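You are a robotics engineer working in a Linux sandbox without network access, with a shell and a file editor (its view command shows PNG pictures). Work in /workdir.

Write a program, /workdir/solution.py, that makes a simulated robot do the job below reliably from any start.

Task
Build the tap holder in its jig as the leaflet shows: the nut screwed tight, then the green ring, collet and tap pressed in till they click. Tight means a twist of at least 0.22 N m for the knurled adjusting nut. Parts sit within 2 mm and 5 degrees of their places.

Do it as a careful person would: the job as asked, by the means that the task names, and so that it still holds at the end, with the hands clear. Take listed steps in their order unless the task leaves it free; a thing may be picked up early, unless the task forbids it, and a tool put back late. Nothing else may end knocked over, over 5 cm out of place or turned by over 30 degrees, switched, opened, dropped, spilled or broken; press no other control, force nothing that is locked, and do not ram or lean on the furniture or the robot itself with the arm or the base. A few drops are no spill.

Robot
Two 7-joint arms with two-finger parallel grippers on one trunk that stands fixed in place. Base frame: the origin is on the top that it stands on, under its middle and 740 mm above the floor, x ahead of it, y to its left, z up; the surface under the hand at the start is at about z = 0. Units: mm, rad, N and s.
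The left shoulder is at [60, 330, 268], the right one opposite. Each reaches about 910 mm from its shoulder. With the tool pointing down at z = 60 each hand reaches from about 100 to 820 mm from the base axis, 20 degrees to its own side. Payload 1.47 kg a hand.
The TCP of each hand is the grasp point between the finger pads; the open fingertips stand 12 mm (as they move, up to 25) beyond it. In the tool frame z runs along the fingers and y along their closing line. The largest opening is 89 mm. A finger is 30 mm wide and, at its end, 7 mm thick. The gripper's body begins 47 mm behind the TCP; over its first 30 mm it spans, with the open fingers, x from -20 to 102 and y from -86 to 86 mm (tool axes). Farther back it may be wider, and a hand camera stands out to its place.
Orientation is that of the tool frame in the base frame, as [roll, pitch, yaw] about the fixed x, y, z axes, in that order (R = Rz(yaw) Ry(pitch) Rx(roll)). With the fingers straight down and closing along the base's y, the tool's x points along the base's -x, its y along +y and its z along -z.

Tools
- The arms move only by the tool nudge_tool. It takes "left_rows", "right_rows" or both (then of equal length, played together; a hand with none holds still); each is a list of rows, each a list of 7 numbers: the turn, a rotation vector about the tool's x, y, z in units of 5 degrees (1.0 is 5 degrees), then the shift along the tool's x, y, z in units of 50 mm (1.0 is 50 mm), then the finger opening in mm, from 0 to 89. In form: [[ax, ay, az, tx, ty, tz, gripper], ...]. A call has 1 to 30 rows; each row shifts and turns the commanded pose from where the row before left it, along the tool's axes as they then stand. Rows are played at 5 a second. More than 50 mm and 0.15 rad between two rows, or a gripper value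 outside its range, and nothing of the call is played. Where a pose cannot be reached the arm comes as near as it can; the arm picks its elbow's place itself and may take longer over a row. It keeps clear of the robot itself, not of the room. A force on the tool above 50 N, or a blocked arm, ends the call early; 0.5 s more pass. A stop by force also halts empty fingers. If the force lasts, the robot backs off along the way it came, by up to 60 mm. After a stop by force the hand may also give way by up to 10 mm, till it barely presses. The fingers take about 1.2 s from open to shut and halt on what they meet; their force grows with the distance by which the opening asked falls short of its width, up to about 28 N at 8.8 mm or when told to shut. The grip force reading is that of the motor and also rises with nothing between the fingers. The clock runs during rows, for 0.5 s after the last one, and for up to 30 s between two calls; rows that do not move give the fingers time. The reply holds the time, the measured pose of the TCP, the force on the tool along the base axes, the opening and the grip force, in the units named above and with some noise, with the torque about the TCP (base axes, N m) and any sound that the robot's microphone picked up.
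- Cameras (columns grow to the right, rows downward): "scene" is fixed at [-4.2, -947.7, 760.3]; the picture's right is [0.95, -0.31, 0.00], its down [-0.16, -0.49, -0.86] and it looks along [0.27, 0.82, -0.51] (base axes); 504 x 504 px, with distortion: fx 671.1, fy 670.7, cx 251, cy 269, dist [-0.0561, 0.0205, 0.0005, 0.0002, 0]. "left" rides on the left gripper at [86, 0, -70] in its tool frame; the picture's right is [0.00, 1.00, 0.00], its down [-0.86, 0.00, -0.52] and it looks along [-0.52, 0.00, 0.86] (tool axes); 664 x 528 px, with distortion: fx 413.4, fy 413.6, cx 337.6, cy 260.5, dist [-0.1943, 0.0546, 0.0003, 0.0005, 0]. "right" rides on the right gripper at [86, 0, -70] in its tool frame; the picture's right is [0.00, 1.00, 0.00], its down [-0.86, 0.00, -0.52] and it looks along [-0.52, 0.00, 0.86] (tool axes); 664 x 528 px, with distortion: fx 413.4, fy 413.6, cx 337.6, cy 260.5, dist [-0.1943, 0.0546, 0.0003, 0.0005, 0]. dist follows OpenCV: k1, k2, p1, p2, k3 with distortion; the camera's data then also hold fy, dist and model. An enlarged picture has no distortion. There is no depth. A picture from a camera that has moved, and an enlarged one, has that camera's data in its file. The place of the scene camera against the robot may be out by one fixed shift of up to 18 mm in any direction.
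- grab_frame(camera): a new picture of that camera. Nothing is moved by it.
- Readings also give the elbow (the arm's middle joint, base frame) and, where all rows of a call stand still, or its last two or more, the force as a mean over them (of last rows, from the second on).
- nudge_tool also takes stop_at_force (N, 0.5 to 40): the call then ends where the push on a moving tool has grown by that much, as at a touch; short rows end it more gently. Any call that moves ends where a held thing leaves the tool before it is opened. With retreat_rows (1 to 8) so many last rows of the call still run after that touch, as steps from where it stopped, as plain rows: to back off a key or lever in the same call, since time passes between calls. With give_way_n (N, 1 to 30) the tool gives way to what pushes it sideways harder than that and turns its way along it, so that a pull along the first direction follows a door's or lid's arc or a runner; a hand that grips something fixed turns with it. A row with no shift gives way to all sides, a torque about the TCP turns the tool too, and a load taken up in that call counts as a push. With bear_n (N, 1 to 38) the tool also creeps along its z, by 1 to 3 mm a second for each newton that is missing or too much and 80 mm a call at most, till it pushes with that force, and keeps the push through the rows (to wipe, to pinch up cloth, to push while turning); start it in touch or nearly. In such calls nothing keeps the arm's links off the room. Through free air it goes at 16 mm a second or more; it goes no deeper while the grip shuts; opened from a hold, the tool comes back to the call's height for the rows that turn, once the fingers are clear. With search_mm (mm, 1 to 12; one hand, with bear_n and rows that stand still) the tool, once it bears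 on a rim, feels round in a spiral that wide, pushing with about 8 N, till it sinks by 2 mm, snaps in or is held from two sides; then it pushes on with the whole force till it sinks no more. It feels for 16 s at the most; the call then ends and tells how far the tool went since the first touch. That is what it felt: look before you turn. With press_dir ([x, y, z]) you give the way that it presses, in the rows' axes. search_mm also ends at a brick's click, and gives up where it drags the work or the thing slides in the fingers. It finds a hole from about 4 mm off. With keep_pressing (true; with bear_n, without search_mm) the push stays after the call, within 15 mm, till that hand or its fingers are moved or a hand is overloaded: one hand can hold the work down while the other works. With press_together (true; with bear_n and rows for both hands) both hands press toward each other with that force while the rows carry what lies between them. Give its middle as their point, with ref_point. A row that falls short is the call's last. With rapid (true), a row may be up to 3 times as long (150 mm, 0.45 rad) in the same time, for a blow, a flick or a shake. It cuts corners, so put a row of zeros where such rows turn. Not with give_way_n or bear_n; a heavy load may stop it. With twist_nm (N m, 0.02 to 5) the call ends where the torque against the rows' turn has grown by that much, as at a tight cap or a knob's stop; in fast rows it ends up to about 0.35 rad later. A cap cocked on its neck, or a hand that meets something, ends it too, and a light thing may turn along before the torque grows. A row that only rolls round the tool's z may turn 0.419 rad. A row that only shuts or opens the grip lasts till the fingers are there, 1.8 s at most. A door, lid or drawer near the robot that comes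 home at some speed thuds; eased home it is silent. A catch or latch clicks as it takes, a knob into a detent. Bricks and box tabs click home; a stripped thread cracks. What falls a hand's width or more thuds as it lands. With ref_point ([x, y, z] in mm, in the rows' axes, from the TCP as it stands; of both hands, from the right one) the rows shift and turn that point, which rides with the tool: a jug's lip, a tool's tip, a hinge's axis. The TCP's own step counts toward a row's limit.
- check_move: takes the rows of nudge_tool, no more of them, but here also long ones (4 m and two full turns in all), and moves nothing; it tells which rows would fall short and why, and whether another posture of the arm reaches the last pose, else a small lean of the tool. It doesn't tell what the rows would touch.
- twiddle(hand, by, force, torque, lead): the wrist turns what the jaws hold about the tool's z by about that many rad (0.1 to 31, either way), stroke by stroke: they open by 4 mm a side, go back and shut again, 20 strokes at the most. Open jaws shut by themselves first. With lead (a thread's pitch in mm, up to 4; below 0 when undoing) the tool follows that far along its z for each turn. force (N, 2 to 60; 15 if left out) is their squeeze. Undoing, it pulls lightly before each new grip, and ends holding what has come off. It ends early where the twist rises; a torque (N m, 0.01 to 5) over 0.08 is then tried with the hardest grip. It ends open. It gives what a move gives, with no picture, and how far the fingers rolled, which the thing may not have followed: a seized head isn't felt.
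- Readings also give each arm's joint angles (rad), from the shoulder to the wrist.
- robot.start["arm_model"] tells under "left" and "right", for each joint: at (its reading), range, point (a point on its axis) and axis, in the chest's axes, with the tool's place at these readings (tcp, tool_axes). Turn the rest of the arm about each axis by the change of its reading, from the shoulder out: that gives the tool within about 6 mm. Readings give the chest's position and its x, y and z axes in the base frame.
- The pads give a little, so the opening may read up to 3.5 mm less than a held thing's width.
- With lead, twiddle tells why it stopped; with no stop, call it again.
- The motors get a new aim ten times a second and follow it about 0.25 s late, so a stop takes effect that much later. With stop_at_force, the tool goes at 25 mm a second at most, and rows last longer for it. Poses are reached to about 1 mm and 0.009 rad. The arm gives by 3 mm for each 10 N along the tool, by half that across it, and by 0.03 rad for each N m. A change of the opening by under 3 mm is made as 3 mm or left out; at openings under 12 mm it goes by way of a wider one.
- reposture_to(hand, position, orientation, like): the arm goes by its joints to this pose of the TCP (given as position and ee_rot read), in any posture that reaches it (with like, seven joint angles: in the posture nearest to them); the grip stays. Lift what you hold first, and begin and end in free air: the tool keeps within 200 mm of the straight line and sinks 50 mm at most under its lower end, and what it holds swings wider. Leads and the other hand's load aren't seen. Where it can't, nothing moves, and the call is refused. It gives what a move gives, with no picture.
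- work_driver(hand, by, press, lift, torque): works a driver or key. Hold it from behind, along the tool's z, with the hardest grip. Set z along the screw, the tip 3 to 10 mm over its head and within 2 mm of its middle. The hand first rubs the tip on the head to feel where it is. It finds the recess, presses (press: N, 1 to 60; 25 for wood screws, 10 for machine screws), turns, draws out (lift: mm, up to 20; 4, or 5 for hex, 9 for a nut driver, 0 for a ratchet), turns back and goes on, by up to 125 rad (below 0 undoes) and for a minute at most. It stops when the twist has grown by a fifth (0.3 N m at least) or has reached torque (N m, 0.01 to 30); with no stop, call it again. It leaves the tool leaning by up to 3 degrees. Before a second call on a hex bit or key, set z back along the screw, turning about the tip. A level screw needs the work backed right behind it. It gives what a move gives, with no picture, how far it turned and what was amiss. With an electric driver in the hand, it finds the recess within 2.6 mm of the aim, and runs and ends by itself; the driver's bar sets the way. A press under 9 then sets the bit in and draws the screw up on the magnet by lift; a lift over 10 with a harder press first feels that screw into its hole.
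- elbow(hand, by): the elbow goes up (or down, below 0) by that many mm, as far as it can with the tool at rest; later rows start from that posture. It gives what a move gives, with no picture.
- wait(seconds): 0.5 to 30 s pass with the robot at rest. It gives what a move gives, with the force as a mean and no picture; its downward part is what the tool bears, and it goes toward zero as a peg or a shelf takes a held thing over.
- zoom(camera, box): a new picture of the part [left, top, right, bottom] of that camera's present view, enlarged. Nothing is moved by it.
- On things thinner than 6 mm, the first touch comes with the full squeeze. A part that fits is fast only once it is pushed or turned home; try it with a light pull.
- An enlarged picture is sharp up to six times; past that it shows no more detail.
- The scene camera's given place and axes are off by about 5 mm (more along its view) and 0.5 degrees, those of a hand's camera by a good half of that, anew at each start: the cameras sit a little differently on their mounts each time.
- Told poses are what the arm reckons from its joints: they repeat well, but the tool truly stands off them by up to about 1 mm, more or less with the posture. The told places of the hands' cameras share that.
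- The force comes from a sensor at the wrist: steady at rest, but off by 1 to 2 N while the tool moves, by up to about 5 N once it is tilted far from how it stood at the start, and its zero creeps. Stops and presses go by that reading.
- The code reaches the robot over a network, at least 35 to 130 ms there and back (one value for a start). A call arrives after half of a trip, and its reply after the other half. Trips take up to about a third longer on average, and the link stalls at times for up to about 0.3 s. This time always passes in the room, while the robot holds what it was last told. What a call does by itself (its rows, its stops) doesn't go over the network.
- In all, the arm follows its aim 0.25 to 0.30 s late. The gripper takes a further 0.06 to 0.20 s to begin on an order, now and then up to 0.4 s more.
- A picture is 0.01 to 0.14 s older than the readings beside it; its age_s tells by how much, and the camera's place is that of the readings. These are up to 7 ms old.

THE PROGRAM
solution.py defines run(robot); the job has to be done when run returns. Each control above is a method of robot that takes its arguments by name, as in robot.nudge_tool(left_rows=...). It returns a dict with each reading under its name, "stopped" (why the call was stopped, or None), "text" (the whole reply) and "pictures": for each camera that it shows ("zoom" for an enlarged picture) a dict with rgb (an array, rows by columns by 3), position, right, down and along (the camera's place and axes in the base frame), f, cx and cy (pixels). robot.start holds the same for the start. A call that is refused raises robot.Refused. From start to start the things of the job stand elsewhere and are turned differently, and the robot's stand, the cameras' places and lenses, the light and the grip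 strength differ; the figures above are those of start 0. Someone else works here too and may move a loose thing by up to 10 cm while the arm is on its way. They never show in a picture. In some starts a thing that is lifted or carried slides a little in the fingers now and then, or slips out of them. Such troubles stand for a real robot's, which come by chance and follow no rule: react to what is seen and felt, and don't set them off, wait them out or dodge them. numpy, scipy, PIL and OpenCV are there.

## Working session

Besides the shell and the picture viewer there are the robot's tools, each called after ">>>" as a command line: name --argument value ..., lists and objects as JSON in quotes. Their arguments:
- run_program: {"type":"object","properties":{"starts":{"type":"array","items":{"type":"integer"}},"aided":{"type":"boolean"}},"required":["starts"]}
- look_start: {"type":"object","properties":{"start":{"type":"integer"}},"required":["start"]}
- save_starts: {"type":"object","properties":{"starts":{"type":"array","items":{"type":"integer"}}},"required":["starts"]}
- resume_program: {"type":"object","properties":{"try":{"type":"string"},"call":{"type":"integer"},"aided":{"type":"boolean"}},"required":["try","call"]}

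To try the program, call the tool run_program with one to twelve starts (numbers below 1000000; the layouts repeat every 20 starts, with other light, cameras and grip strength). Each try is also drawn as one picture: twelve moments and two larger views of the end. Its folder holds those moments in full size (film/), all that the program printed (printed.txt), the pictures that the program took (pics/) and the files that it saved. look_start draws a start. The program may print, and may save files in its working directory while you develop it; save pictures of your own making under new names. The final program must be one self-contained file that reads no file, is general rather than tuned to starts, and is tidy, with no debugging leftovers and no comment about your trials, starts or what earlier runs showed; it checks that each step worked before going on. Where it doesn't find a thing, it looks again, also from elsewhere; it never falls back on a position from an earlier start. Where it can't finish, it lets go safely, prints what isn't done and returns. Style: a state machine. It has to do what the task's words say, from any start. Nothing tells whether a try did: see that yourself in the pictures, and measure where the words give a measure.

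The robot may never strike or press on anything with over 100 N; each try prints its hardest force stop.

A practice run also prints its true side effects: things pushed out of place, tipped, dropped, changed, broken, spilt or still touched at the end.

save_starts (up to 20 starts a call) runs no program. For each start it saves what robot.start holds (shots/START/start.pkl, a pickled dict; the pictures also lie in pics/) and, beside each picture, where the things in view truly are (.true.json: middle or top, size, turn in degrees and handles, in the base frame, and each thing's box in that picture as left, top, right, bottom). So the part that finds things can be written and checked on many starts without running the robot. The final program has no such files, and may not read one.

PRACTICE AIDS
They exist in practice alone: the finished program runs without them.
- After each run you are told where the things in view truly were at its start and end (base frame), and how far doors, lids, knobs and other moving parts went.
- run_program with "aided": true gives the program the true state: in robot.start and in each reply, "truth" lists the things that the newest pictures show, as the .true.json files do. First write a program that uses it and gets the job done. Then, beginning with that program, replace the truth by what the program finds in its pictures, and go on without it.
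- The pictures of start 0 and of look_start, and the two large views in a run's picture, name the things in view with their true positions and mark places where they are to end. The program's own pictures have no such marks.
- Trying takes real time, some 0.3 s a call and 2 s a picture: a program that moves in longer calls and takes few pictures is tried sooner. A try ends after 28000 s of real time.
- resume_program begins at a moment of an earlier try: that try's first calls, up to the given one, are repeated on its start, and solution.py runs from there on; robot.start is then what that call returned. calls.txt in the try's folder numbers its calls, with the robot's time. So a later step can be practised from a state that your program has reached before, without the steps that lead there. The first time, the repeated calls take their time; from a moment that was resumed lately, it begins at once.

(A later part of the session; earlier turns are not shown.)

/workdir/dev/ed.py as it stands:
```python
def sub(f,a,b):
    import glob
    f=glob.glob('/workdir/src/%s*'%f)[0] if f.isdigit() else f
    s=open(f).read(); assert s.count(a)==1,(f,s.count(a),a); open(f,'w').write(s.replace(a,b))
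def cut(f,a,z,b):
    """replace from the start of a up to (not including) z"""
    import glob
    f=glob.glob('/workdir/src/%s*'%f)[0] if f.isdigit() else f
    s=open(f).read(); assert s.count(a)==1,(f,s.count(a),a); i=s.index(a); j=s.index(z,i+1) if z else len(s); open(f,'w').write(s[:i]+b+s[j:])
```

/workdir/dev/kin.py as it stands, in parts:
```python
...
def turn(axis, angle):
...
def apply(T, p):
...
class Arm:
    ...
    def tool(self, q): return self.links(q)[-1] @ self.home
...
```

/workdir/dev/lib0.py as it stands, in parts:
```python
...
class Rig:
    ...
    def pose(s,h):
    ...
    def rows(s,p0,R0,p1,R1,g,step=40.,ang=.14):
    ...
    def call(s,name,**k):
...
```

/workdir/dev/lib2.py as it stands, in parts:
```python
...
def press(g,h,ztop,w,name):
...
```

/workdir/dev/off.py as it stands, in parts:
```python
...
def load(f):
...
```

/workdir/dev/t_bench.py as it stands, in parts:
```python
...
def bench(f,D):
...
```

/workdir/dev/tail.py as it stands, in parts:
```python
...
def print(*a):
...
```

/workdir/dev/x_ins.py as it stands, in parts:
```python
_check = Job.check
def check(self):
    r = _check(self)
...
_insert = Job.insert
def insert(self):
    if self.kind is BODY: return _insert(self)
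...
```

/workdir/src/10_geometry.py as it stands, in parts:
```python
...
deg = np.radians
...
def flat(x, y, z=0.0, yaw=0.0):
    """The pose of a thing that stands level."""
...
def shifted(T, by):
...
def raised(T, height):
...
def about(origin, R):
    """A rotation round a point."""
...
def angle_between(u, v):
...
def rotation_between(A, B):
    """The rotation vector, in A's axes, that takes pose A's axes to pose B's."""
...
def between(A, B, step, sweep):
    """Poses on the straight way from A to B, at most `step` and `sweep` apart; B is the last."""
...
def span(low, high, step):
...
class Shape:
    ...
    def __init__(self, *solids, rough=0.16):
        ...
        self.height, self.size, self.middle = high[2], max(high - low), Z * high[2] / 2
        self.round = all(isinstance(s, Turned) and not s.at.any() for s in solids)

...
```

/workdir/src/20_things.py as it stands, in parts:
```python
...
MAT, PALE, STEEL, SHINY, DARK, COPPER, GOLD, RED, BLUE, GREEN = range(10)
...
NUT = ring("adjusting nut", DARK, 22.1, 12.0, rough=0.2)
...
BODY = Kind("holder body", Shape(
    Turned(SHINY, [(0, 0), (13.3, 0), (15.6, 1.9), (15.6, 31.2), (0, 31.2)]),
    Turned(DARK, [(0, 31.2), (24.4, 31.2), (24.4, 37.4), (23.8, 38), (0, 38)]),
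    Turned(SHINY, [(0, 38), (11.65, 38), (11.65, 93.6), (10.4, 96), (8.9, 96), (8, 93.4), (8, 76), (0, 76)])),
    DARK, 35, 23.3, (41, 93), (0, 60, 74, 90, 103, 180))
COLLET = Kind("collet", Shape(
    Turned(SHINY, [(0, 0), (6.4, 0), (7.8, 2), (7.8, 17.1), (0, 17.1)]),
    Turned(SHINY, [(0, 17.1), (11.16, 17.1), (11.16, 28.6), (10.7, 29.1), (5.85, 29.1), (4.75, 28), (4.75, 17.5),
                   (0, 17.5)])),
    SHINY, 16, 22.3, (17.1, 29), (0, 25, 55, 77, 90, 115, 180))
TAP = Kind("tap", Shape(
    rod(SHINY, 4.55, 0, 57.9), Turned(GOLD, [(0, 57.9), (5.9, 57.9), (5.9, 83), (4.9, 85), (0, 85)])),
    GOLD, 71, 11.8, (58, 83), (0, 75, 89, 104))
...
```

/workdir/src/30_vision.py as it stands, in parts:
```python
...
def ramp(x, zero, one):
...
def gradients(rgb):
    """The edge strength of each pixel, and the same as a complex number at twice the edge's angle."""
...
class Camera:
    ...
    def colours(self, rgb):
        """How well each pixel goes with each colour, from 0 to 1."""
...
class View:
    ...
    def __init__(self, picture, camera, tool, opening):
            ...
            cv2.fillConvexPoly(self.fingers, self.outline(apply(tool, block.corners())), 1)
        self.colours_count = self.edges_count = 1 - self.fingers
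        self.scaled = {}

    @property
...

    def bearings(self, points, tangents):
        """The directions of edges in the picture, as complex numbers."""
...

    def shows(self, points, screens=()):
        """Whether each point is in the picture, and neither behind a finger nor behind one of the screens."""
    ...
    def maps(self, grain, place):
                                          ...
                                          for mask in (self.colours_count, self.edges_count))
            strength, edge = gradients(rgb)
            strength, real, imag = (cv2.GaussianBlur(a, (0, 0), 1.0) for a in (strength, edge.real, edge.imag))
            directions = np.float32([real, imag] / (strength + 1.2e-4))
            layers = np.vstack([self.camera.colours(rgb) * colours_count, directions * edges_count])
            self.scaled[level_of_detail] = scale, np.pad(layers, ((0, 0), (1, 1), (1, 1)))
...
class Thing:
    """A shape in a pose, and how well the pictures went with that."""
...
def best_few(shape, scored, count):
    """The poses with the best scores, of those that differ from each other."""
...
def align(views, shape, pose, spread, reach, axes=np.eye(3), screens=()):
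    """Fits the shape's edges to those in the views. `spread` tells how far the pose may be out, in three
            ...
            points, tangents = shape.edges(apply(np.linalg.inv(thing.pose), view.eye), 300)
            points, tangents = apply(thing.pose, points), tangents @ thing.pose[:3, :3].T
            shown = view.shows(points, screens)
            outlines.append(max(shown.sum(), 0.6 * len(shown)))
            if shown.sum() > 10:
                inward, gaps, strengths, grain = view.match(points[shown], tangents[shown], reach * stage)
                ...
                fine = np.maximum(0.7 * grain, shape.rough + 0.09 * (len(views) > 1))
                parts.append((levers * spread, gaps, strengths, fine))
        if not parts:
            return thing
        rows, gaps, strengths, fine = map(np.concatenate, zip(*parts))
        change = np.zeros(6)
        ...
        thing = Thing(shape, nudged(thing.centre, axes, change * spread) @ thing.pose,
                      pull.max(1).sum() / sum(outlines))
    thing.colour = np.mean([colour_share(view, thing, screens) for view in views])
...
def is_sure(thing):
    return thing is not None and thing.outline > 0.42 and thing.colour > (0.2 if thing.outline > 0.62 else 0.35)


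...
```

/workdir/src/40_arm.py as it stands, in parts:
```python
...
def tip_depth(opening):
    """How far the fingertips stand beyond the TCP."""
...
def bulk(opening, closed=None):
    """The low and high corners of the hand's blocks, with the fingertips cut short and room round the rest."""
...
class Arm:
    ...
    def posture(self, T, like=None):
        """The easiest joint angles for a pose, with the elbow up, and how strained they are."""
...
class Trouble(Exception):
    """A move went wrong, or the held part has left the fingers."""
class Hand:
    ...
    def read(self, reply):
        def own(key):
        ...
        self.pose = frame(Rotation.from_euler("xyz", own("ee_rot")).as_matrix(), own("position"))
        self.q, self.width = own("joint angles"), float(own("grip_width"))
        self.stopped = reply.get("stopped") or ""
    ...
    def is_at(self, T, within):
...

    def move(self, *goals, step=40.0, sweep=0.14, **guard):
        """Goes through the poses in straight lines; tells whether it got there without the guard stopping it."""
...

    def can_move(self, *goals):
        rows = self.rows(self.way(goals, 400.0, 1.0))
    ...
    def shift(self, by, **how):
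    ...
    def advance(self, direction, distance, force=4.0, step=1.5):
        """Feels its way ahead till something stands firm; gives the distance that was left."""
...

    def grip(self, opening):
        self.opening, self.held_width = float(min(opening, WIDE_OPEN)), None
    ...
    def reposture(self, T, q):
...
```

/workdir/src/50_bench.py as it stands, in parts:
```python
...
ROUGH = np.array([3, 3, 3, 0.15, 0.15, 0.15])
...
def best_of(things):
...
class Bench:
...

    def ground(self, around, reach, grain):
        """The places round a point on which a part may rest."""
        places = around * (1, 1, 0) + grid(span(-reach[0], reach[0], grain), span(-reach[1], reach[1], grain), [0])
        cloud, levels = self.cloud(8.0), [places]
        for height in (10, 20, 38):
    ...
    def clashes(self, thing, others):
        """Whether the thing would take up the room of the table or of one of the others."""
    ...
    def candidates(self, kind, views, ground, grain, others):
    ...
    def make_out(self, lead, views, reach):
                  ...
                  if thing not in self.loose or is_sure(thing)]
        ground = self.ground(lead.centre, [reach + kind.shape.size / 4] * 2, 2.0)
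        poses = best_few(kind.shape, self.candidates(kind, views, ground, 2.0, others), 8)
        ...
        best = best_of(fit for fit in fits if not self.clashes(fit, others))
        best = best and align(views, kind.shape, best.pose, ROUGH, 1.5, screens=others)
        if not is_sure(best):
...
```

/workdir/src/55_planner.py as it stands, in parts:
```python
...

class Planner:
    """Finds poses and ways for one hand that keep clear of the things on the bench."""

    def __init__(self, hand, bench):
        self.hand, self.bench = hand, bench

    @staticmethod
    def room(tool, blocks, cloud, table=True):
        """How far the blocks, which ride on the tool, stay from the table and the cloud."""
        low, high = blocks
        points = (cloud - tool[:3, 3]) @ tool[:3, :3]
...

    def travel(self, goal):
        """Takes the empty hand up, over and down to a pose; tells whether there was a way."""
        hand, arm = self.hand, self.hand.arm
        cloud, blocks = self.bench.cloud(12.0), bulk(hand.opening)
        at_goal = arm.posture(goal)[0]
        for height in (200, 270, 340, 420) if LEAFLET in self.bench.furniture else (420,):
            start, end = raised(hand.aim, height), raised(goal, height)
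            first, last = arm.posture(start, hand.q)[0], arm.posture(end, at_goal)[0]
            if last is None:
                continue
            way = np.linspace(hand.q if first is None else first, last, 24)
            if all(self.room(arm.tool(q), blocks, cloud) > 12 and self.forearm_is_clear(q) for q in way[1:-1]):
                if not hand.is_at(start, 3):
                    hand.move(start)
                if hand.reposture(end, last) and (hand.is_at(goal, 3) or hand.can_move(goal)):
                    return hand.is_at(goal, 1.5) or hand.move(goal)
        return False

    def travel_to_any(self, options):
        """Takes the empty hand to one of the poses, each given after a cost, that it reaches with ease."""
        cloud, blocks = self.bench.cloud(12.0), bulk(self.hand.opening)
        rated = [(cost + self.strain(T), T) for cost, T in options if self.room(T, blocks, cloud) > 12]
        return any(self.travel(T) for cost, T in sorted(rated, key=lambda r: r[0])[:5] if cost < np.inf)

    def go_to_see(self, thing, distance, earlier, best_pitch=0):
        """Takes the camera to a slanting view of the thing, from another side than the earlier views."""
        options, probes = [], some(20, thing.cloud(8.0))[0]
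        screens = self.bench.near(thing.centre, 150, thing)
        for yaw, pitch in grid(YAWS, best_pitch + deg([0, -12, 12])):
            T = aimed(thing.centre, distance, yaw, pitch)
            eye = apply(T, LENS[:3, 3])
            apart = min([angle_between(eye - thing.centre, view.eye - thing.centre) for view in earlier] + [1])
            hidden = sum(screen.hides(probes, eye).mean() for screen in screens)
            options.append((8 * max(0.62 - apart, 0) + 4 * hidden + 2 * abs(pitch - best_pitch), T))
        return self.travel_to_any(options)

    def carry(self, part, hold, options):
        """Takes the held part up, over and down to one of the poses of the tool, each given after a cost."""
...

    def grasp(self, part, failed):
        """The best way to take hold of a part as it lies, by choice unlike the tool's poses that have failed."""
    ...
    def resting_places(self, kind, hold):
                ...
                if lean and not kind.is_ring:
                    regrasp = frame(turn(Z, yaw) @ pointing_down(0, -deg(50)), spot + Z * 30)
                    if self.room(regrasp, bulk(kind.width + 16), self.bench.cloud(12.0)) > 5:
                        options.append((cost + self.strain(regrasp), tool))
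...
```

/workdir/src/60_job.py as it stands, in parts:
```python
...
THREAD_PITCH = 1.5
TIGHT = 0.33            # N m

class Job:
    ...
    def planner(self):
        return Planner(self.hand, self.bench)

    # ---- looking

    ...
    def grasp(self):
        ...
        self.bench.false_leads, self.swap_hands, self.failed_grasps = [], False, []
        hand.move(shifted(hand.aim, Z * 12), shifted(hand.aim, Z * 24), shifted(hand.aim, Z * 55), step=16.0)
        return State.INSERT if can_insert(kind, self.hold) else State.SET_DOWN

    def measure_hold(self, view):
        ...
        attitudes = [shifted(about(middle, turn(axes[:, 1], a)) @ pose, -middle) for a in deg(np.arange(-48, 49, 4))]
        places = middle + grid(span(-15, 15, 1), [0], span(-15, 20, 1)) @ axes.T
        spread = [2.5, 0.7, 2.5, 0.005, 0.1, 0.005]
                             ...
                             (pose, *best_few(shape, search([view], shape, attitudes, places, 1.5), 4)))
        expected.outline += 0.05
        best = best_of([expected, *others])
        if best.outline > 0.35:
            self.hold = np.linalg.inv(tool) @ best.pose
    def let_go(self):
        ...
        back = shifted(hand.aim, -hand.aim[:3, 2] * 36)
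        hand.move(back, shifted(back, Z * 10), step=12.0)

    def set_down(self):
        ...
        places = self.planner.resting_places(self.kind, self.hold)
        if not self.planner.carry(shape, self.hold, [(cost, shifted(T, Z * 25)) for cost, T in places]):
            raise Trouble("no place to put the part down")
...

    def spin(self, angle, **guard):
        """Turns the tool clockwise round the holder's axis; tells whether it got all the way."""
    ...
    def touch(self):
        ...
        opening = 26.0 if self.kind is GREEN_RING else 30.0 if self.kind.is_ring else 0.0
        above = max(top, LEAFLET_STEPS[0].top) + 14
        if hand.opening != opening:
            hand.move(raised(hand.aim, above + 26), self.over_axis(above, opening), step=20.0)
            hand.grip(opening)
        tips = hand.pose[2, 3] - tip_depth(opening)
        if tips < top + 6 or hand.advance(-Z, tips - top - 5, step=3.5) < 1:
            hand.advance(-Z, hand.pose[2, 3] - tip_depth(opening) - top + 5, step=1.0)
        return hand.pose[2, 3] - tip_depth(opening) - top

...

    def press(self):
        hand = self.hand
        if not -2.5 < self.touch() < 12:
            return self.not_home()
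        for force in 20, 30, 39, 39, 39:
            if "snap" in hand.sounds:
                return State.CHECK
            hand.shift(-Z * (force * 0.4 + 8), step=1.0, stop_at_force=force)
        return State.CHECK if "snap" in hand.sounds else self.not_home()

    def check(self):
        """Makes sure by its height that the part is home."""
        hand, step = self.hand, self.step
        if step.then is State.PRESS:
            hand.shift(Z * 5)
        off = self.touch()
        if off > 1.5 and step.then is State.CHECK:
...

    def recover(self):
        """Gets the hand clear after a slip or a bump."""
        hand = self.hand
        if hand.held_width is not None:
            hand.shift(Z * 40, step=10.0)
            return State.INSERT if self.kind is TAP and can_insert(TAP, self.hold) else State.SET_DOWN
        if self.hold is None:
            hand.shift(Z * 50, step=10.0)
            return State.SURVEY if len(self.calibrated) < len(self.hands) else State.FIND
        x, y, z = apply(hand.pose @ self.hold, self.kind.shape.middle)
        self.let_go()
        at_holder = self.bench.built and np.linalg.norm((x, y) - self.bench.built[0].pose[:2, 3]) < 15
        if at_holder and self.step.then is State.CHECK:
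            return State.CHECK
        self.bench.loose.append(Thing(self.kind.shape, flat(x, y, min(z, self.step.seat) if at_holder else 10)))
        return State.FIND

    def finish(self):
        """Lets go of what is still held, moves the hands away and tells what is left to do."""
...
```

View /workdir/view/a.png

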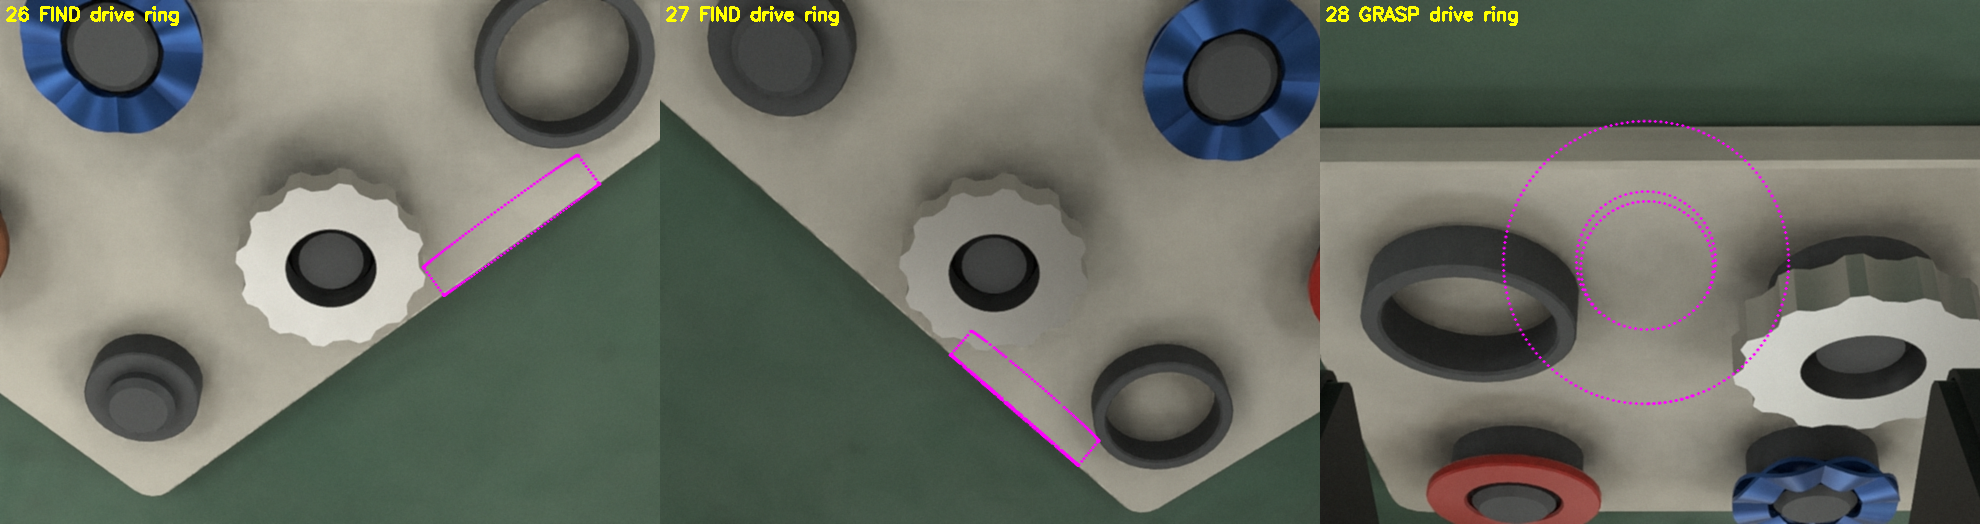

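```bash
cd /workdir; cp -r src src_bak1; python3 - <<'E'
exec(open('/workdir/dev/ed.py').read())
# ---- vision
sub('10','''        self.round = all(''','''        self.stoutness = min(2 * (high - low)[0] / high[2], 1)
        self.round = all(''')
sub('30','''        self.colours_count = self.edges_count = 1 - self.fingers
        self.scaled = {}
''','''        self.colours_count = self.edges_count = 1 - self.fingers
        self.streaks_count, self.scaled = False, {}
''')
sub('30','''    def bearings(self, points, tangents):''','''    def with_streaks(self):
        """This view, with polished steel told by its streaks; close up, it mirrors the mat as much as it is grey."""
        view = copy(self)
        view.streaks_count, view.scaled = True, {}
        return view

    def bearings(self, points, tangents):''')
sub('30','''            strength, edge = gradients(rgb)
            strength, real, imag =''','''            colours, (strength, edge) = self.camera.colours(rgb), gradients(rgb)
            if self.streaks_count:
                busy = ramp(cv2.GaussianBlur(strength, (0, 0), 2), 2e-4, 1.5e-3)
                colours[SHINY] = np.maximum(0.4 * colours[SHINY], busy * (0.7 + 0.3 * colours[SHINY]))
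            strength, real, imag =''')
sub('30','np.vstack([self.camera.colours(rgb) * colours_count,','np.vstack([colours * colours_count,')
sub('30','''            points, tangents = apply(thing.pose, points), tangents @ thing.pose[:3, :3].T
            shown = view.shows(points, screens)
            outlines.append(max(shown.sum(), 0.6 * len(shown)))
''','''            worth = np.where(abs(tangents[:, 2]) > 0.9, shape.stoutness, 1)
            points, tangents = apply(thing.pose, points), tangents @ thing.pose[:3, :3].T
            shown = view.shows(points, screens)
            outlines.append(max(worth[shown].sum(), 0.6 * worth.sum()))
''')
sub('30','parts.append((levers * spread, gaps, strengths, fine))','parts.append((levers * spread, gaps, strengths, fine, worth[shown]))')
sub('30','rows, gaps, strengths, fine = map','rows, gaps, strengths, fine, worth = map')
sub('30','pull.max(1).sum() / sum(outlines))','pull.max(1) @ worth / sum(outlines))')
sub('30','''    return thing is not None and thing.outline > 0.42 and thing.colour > (0.2 if thing.outline > 0.62 else 0.35)
''','''    if thing is None or thing.outline < (0.55 if thing.shape is COLLET.shape else 0.42):
        return False
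    return thing.colour > (0.2 if thing.outline > 0.62 else 0.35)
''')
# ---- bench
sub('50','def ground(self, around, reach, grain):','def ground(self, around, reach, grain, but=None):')
sub('50','cloud, levels = self.cloud(8.0), [places]','cloud, levels = self.cloud(8.0, but), [places]')
cut('50','        ground = self.ground(lead.centre, [reach','        best = best and align','''        ground = self.ground(lead.centre, [reach + kind.shape.size / 4] * 2, 2.0, lead)
        scored = self.candidates(kind, [view.with_streaks() for view in views], ground, 2.0, others)
        fits = [align(views, kind.shape, pose, ROUGH, 3.0) for pose in (lead.pose, *best_few(kind.shape, scored, 10))]
        best = max((fit for fit in fits if not self.clashes(fit, others)), default=None,
                   key=lambda fit: fit.quality - 0.004 * np.linalg.norm(fit.centre - lead.centre))
''')
# ---- arm
sub('40','''        self.q, self.width = own("joint angles"), float(own("grip_width"))''','''        self.q, self.width, self.force = own("joint angles"), float(own("grip_width")), own("wrist_force")''')
cut('40','    def move(self, *goals','    def can_move','''    def play(self, poses, aim, **guard):
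        self.call("nudge_tool", aim, **{f"{self.name}_rows": self.rows(poses)}, **guard)

    def move(self, *goals, step=40.0, sweep=0.14, must_reach=True, **guard):
        """Goes through the poses in straight lines; tells whether it got there without the guard stopping it."""
        poses = self.way(goals, step, sweep)
        for first in range(0, len(poses), 30):
            leg = poses[first:first + 30]
            self.play(leg, leg[-1], **guard)
            if self.stopped and not guard:
                raise Trouble(self.stopped)
            if self.stopped or not self.is_at(leg[-1], 12):
                if must_reach and not self.stopped:
                    raise Trouble("the arm fell short")
                return False
        return True

''')
sub('40','''    def grip(self, opening):''','''    def push_to_click(self, limit):
        """From a light touch, pushes down harder and harder till there is a click or the force is at the limit,
        then eases off. The arm yields sideways under load, so each step also steers it back."""
        start, rest, pushed = self.pose, self.force, np.zeros(3)
        while "snap" not in self.sounds and (self.force - rest)[2] < limit and pushed[2] > -40:
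            by = ((start - self.pose)[:3, 3] + 0.2 * (self.force - rest)) * (1, 1, 0) - 2.5 * Z
            self.play([shifted(self.aim, np.clip(by, -2.5, 2.5))], None)
            if self.stopped:
                return
            pushed += np.clip(by, -2.5, 2.5)
        self.play(self.way([shifted(self.aim, -pushed)], 5.0, 1.0), None)

    def grip(self, opening):''')
# ---- planner
cut('55','class Planner:','    @staticmethod','''class Planner:
    """Finds poses and ways for one hand, and the part that it may hold, clear of the things on the bench."""

    def __init__(self, hand, bench, load=None):
        self.hand, self.bench, self.blocks = hand, bench, bulk(hand.opening)
        if load is not None:
            low, high = bulk(round(hand.width))
            self.blocks = np.vstack([low, load.min(0)]), np.vstack([high, load.max(0)])

''')
cut('55','    def travel(self, goal):','    def go_to_see','''    def travel(self, goal):
        """Takes the hand up, over by its joints, and down to a pose; tells whether there was a way."""
        hand, arm, cloud = self.hand, self.hand.arm, self.bench.cloud(12.0)

        def is_clear(first, last):
            return all(self.room(arm.tool(q), self.blocks, cloud) > 12 and self.forearm_is_clear(q)
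                       for q in np.linspace(first, last, 24)[1:-1])

        at_goal = arm.posture(goal)[0]
        for height in (200, 270, 340, 420) if LEAFLET in self.bench.furniture else (420,):
            start, end = raised(hand.aim, height), raised(goal, height)
            first, last = arm.posture(start, hand.q)[0], arm.posture(end, at_goal)[0]
            if last is not None and is_clear(hand.q if first is None else first, last):
                if not hand.is_at(start, 3):
                    hand.move(start, must_reach=False)
                if is_clear(hand.q, last) and hand.reposture(end, last):
                    if hand.is_at(goal, 1.5) or hand.can_move(goal) and hand.move(goal, must_reach=False):
                        return True
                    break
        return False

    def glide(self, goal):
        """Takes the hand to a pose in straight lines, as low as is safe; tells whether there was such a way."""
        hand, cloud = self.hand, self.bench.cloud(8.0)
        for height in hand.aim[2, 3] + np.array([0, 40, 80, 130, 190]):
            way = raised(hand.aim, height), raised(goal, height), goal
            if all(self.room(T, self.blocks, cloud) > 14 for T in between(*way[:2], 20, 0.2)):
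                return hand.can_move(*way) and hand.move(*way, step=30.0, must_reach=False)
        return False

    def travel_to_any(self, options):
        """Takes the empty hand to one of the poses, each given after a cost, that it reaches with ease."""
        cloud = self.bench.cloud(12.0)
        rated = [(cost + self.strain(T), T) for cost, T in options if self.room(T, self.blocks, cloud) > 12]
        return any(self.travel(T) for cost, T in sorted(rated, key=lambda r: r[0])[:5] if cost < np.inf)

''')
cut('55','    def carry(self, part, hold, options):','    def grasp(self','''    def carry(self, options):
        """Takes the held part to one of the poses of the tool, each given after a cost."""
        hand, cloud = self.hand, self.bench.cloud(8.0)
        rated = [(cost + self.strain(T) + 0.3 * np.linalg.norm(rotation_between(hand.aim, T)), T)
                 for cost, T in options if self.room(T, self.blocks, cloud) > 6]
        return any(angle_between(hand.aim[:3, 2], T[:3, 2]) < deg(35) and self.glide(T) or self.travel(T)
                   for cost, T in sorted(rated, key=lambda r: r[0])[:8] if cost < np.inf)

''')
sub('55','''spot + Z * 30)
''','''spot + Z * 40)
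''')
# ---- job
sub('60','''        return Planner(self.hand, self.bench)

    # ---- looking''','''        held = self.hand.held_width is not None
        return Planner(self.hand, self.bench, apply(self.hold, self.kind.shape.cloud(8.0)) if held else None)

    def is_at_holder(self, place):
        return bool(self.bench.built) and np.linalg.norm(place[:2] - self.bench.built[0].pose[:2, 3]) < 15

    # ---- looking''')
sub('60','''        hand.move(shifted(hand.aim, Z * 12), shifted(hand.aim, Z * 24), shifted(hand.aim, Z * 55), step=16.0)
''','''        if self.is_at_holder(part.centre) and not hand.shift(Z * 12, step=1.5, stop_at_force=3.0):
            print(f"the {kind.name} is fast on the holder")
            self.let_go()
            hand.sounds += "snap"
            return self.step.then
        hand.move(shifted(hand.aim, Z * 12), shifted(hand.aim, Z * 24), shifted(hand.aim, Z * 55), step=16.0)
''')
sub('60','span(-15, 20, 1)) @ axes.T','span(-15, 15 + shape.height / 5, 1)) @ axes.T')
sub('60','''        expected.outline += 0.05
        best = best_of([expected, *others])
''','''        best = max([expected, *others], key=lambda fit: fit.outline + 0.1 * (fit is expected))
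''')
sub('60','hand.move(back, shifted(back, Z * 10), step=12.0)','hand.move(back, shifted(back, Z * 10), step=12.0, must_reach=False)')
sub('60','self.planner.carry(shape, self.hold, [(cost','self.planner.carry([(cost')
cut('60','    def insert(self):','    def spin(','''    def enter(self, rim, aside):
        """Lowers the part past the rim with a twist, so that it slides in and doesn't jam; tells whether it did."""
        hand = self.hand
        twist = 0.0 if lean_of(self.hold) > deg(18) else 0.07 if hand.q[6] > 0 else -0.07
        start = shifted(self.holding(rim + 3, -4 * twist), hand.aim[:3, :2] @ aside * 1.2)
        centre = (start @ self.hold)[:3, 3]
        hand.move(start, step=15.0)
        hand.move(*(shifted(about(centre, turn(Z, twist * depth)) @ start, -Z * depth) for depth in range(1, 12)),
                  stop_at_force=7.0)
        return self.held_height() < rim - 4

    def lower(self):
        """Guides the part down as far as it goes; tells whether it may be let go there."""
        hand, seat = self.hand, self.step.seat
        if self.held_height() > seat + 18:
            hand.advance(-Z, self.held_height() - seat - 12, step=3.0)
        hand.advance(-Z, self.held_height() - seat + (6 if self.kind is TAP else 2))
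        return self.kind is not TAP or abs(self.held_height() - seat) < 4.5

    def insert(self):
        hand, (mouth, rim) = self.hand, self.mouth()
        self.axis = mouth.pose[:3, 3] * (1, 1, 0)
        options = [self.holding(rim + HOVER, yaw) for yaw in YAWS]
        roll = 0.6 if self.step.then in (State.KEY, State.SCREW) else 0
        postures = [hand.arm.posture(T)[0] for T in options]
        if not self.planner.carry([(roll * abs(q[6]), T) for q, T in zip(postures, options) if q is not None]):
            return State.SET_DOWN
        for aside in (0, 0), (0, 0), (1, 0), (-1, 0), (0, 1), (0, -1):
            for _ in range(3):
                self.line_up()
                if not can_insert(self.kind, self.hold):
                    return State.SET_DOWN
                if hand.is_at(self.holding(rim + HOVER), 5):
                    break
                hand.move(self.holding(rim + HOVER), step=15.0)
            hand.sounds = ""
            if self.enter(rim, aside) and self.lower():
                if self.kind is not BODY:
                    self.let_go()
                return self.step.then
            print(f"the {self.kind.name} didn't go in")
            hand.shift(Z * (rim + HOVER - self.held_height()), step=12.0)
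        return State.RECOVER if self.kind is TAP else State.SET_DOWN

''')
cut('60','    def press(self):','    def check(self):','''    def press(self):
        hand = self.hand
        for _ in range(3):
            if not -2.5 < self.touch() < 12:
                break
            hand.push_to_click(PRESS_LIMIT)
            if "snap" in hand.sounds:
                return State.CHECK
        return self.not_home()

''')
sub('60','TIGHT = 0.33 ','PRESS_LIMIT = 38.0\nTIGHT = 0.33 ')
cut('60','''        above = max(top, LEAFLET_STEPS[0].top) + 14''','''        tips = hand.pose[2, 3]''','''        above = max(top, LEAFLET_STEPS[0].top) + 14
        if hand.opening != opening:
            hand.move(raised(hand.aim, above + 26), self.over_axis(above, opening), step=20.0)
            hand.grip(opening)
        else:
            clear = hand.pose[2, 3] - tip_depth(opening) + 4
            hand.move(shifted(hand.aim, Z * 4), self.over_axis(clear, opening), step=3.0)
''')
sub('60','''        if step.then is State.PRESS:
            hand.shift(Z * 5)
        off = self.touch()''','''        off = self.touch()''')
sub('60','''            hand.shift(Z * 5)
            off = self.touch()''','''            off = self.touch()''')
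cut('60','    def recover(self):','    def finish(self):','''    def recover(self):
        """Gets the hand clear after a slip or a bump."""
        hand = self.hand
        if hand.held_width is not None or self.hold is None:
            hand.shift(Z * float(np.clip(230 - hand.pose[2, 3], 0, 60)), step=10.0, must_reach=False)
        if hand.held_width is not None:
            return State.INSERT if self.kind is TAP and can_insert(TAP, self.hold) else State.SET_DOWN
        if self.hold is None:
            return State.SURVEY if len(self.calibrated) < len(self.hands) else State.FIND
        x, y, z = middle = apply(hand.pose @ self.hold, self.kind.shape.middle)
        self.let_go()
        if self.is_at_holder(middle) and self.step.then is State.CHECK:
            return State.CHECK
        height = min(z, self.step.seat) if self.is_at_holder(middle) else 10
        self.bench.loose.append(Thing(self.kind.shape, flat(x, y, height)))
        return State.FIND

''')
E
python3 dev/build.py; python3 dev/t2.py | head -50
```

```text
1882 lines
023_start40 31
0.0 [430.   248.87  51.54] [ 0.    0.24 -0.97] 0.6731894179105103 25.0
0.9 [423.07 247.01  51.54] [-0.12  0.21 -0.97] 0.4313186351591702 25.0
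2.8 [417.99 241.93  51.54] [-0.21  0.12 -0.97] 0.3999353010582411 18.66915716184414
3.2 [416.13 235.    51.54] [-0.24  0.   -0.97] 0.4506818984458382 9.990495547523167
1.7 [417.99 228.07  51.54] [-0.21 -0.12 -0.97] 0.5931293035412623 10.935793289684597
0.7 [423.07 222.99  51.54] [-0.12 -0.21 -0.97] 0.863465011054111 21.60038304456159
0.5 [430.   221.13  51.54] [-0.   -0.24 -0.97] 0.8013947765656821 25.0
0.5 [436.93 222.99  51.54] [ 0.12 -0.21 -0.97] 0.911105114245205 25.0
0.3 [405.   323.87  51.54] [ 0.    0.24 -0.97] 0.35799916335303744 25.0
1.7 [398.07 322.01  51.54] [-0.12  0.21 -0.97] 0.3699944248032154 25.0
2.2 [392.99 316.93  51.54] [-0.21  0.12 -0.97] 0.8943352385948757 23.207543033766875
5.9 [391.13 310.    51.54] [-0.24  0.   -0.97] 0.5709506209639013 15.646766582862654
3.8 [392.99 303.07  51.54] [-0.21 -0.12 -0.97] 0.8213184923514907 15.031330711839786
1.5 [398.07 297.99  51.54] [-0.12 -0.21 -0.97] 0.5798390469386029 24.392077290969745
023_start47 40
-0.7 [415.65 360.    48.06] [ 0.45  0.   -0.89] 2.456180726973497 25.0
-1.7 [414.23 365.33  48.06] [ 0.39  0.23 -0.89] 1.4456908489554976 25.0
-1.9 [410.33 369.23  48.06] [ 0.23  0.39 -0.89] 0.5725382559204143 25.0
-1.8 [405.   370.65  48.06] [ 0.    0.45 -0.89] 0.5248174295889904 25.0
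-1.4 [399.67 369.23  48.06] [-0.23  0.39 -0.89] 0.39698345593518153 25.0
-0.5 [395.77 365.33  48.06] [-0.39  0.23 -0.89] 0.3861663279110793 25.0
3.3 [394.35 360.    48.06] [-0.45  0.   -0.89] 0.39151594513879456 25.0
1.0 [395.77 354.67  48.06] [-0.39 -0.23 -0.89] 0.4535886724304122 25.0
0.5 [399.67 350.77  48.06] [-0.23 -0.39 -0.89] 0.5847398171050228 25.0
-1.1 [405.   349.35  48.06] [-0.   -0.45 -0.89] 0.6761162588644849 25.0
-1.2 [410.33 350.77  48.06] [ 0.23 -0.39 -0.89] 0.8485473991280732 25.0
-1.8 [410.33 244.23  48.06] [ 0.23  0.39 -0.89] 0.5433665498087656 25.0
-1.5 [405.   245.65  48.06] [ 0.    0.45 -0.89] 0.42367829592697953 25.0
-0.8 [399.67 244.23  48.06] [-0.23  0.39 -0.89] 0.4069343764294187 25.0
023_start46 40
-1.9 [ 438.5  -235.     30.51] [ 0. -0. -1.] 0.3039285582524241 25.0
-1.8 [ 434.25 -227.64   30.51] [ 0. -0. -1.] 0.20641347499529114 25.0
-1.8 [ 430.   -226.5    30.51] [ 0. -0. -1.] 0.15267476631159743 25.0
-1.5 [ 425.75 -227.64   30.51] [ 0.  0. -1.] 0.2818885611677121 25.0
-0.6 [ 422.64 -230.75   30.51] [ 0.  0. -1.] 0.2874235853580835 25.0
-1.1 [ 425.75 -242.36   30.51] [-0.  0. -1.] 0.8519231457988286 25.0
-2.1 [ 430.   -243.5    30.51] [-0.  0. -1.] 0.6412649458943499 25.0
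-2.3 [ 434.25 -242.36   30.51] [-0. -0. -1.] 0.5338787476974659 25.0
-2.4 [ 437.36 -239.25   30.51] [-0. -0. -1.] 0.42267735460102956 25.0
-1.3 [ 438.5  -310.     30.51] [ 0. -0. -1.] 0.27946101176029603 25.0
-1.4 [ 437.36 -305.75   30.51] [ 0. -0. -1.] 0.1990955872639655 25.0
-1.6 [ 434.25 -302.64   30.51] [ 0. -0. -1.] 0.37398339361320543 25.0
-1.5 [ 430.   -301.5    30.51] [ 0. -0. -1.] 0.3217860557520225 25.0
-1.1 [ 425.75 -302.64   30.51] [ 0.  0. -1.] 1.764129500366588 25.0
```

```bash
cd /workdir; python3 - <<'E'
exec(open('/workdir/dev/ed.py').read())
sub('60','''            hand.sounds += "snap"
            return self.step.then
''','''            return State.SCREW if kind is NUT else State.CHECK
''')
E
python3 dev/build.py stop="job.tries>7"
```

```text
1882 lines
```

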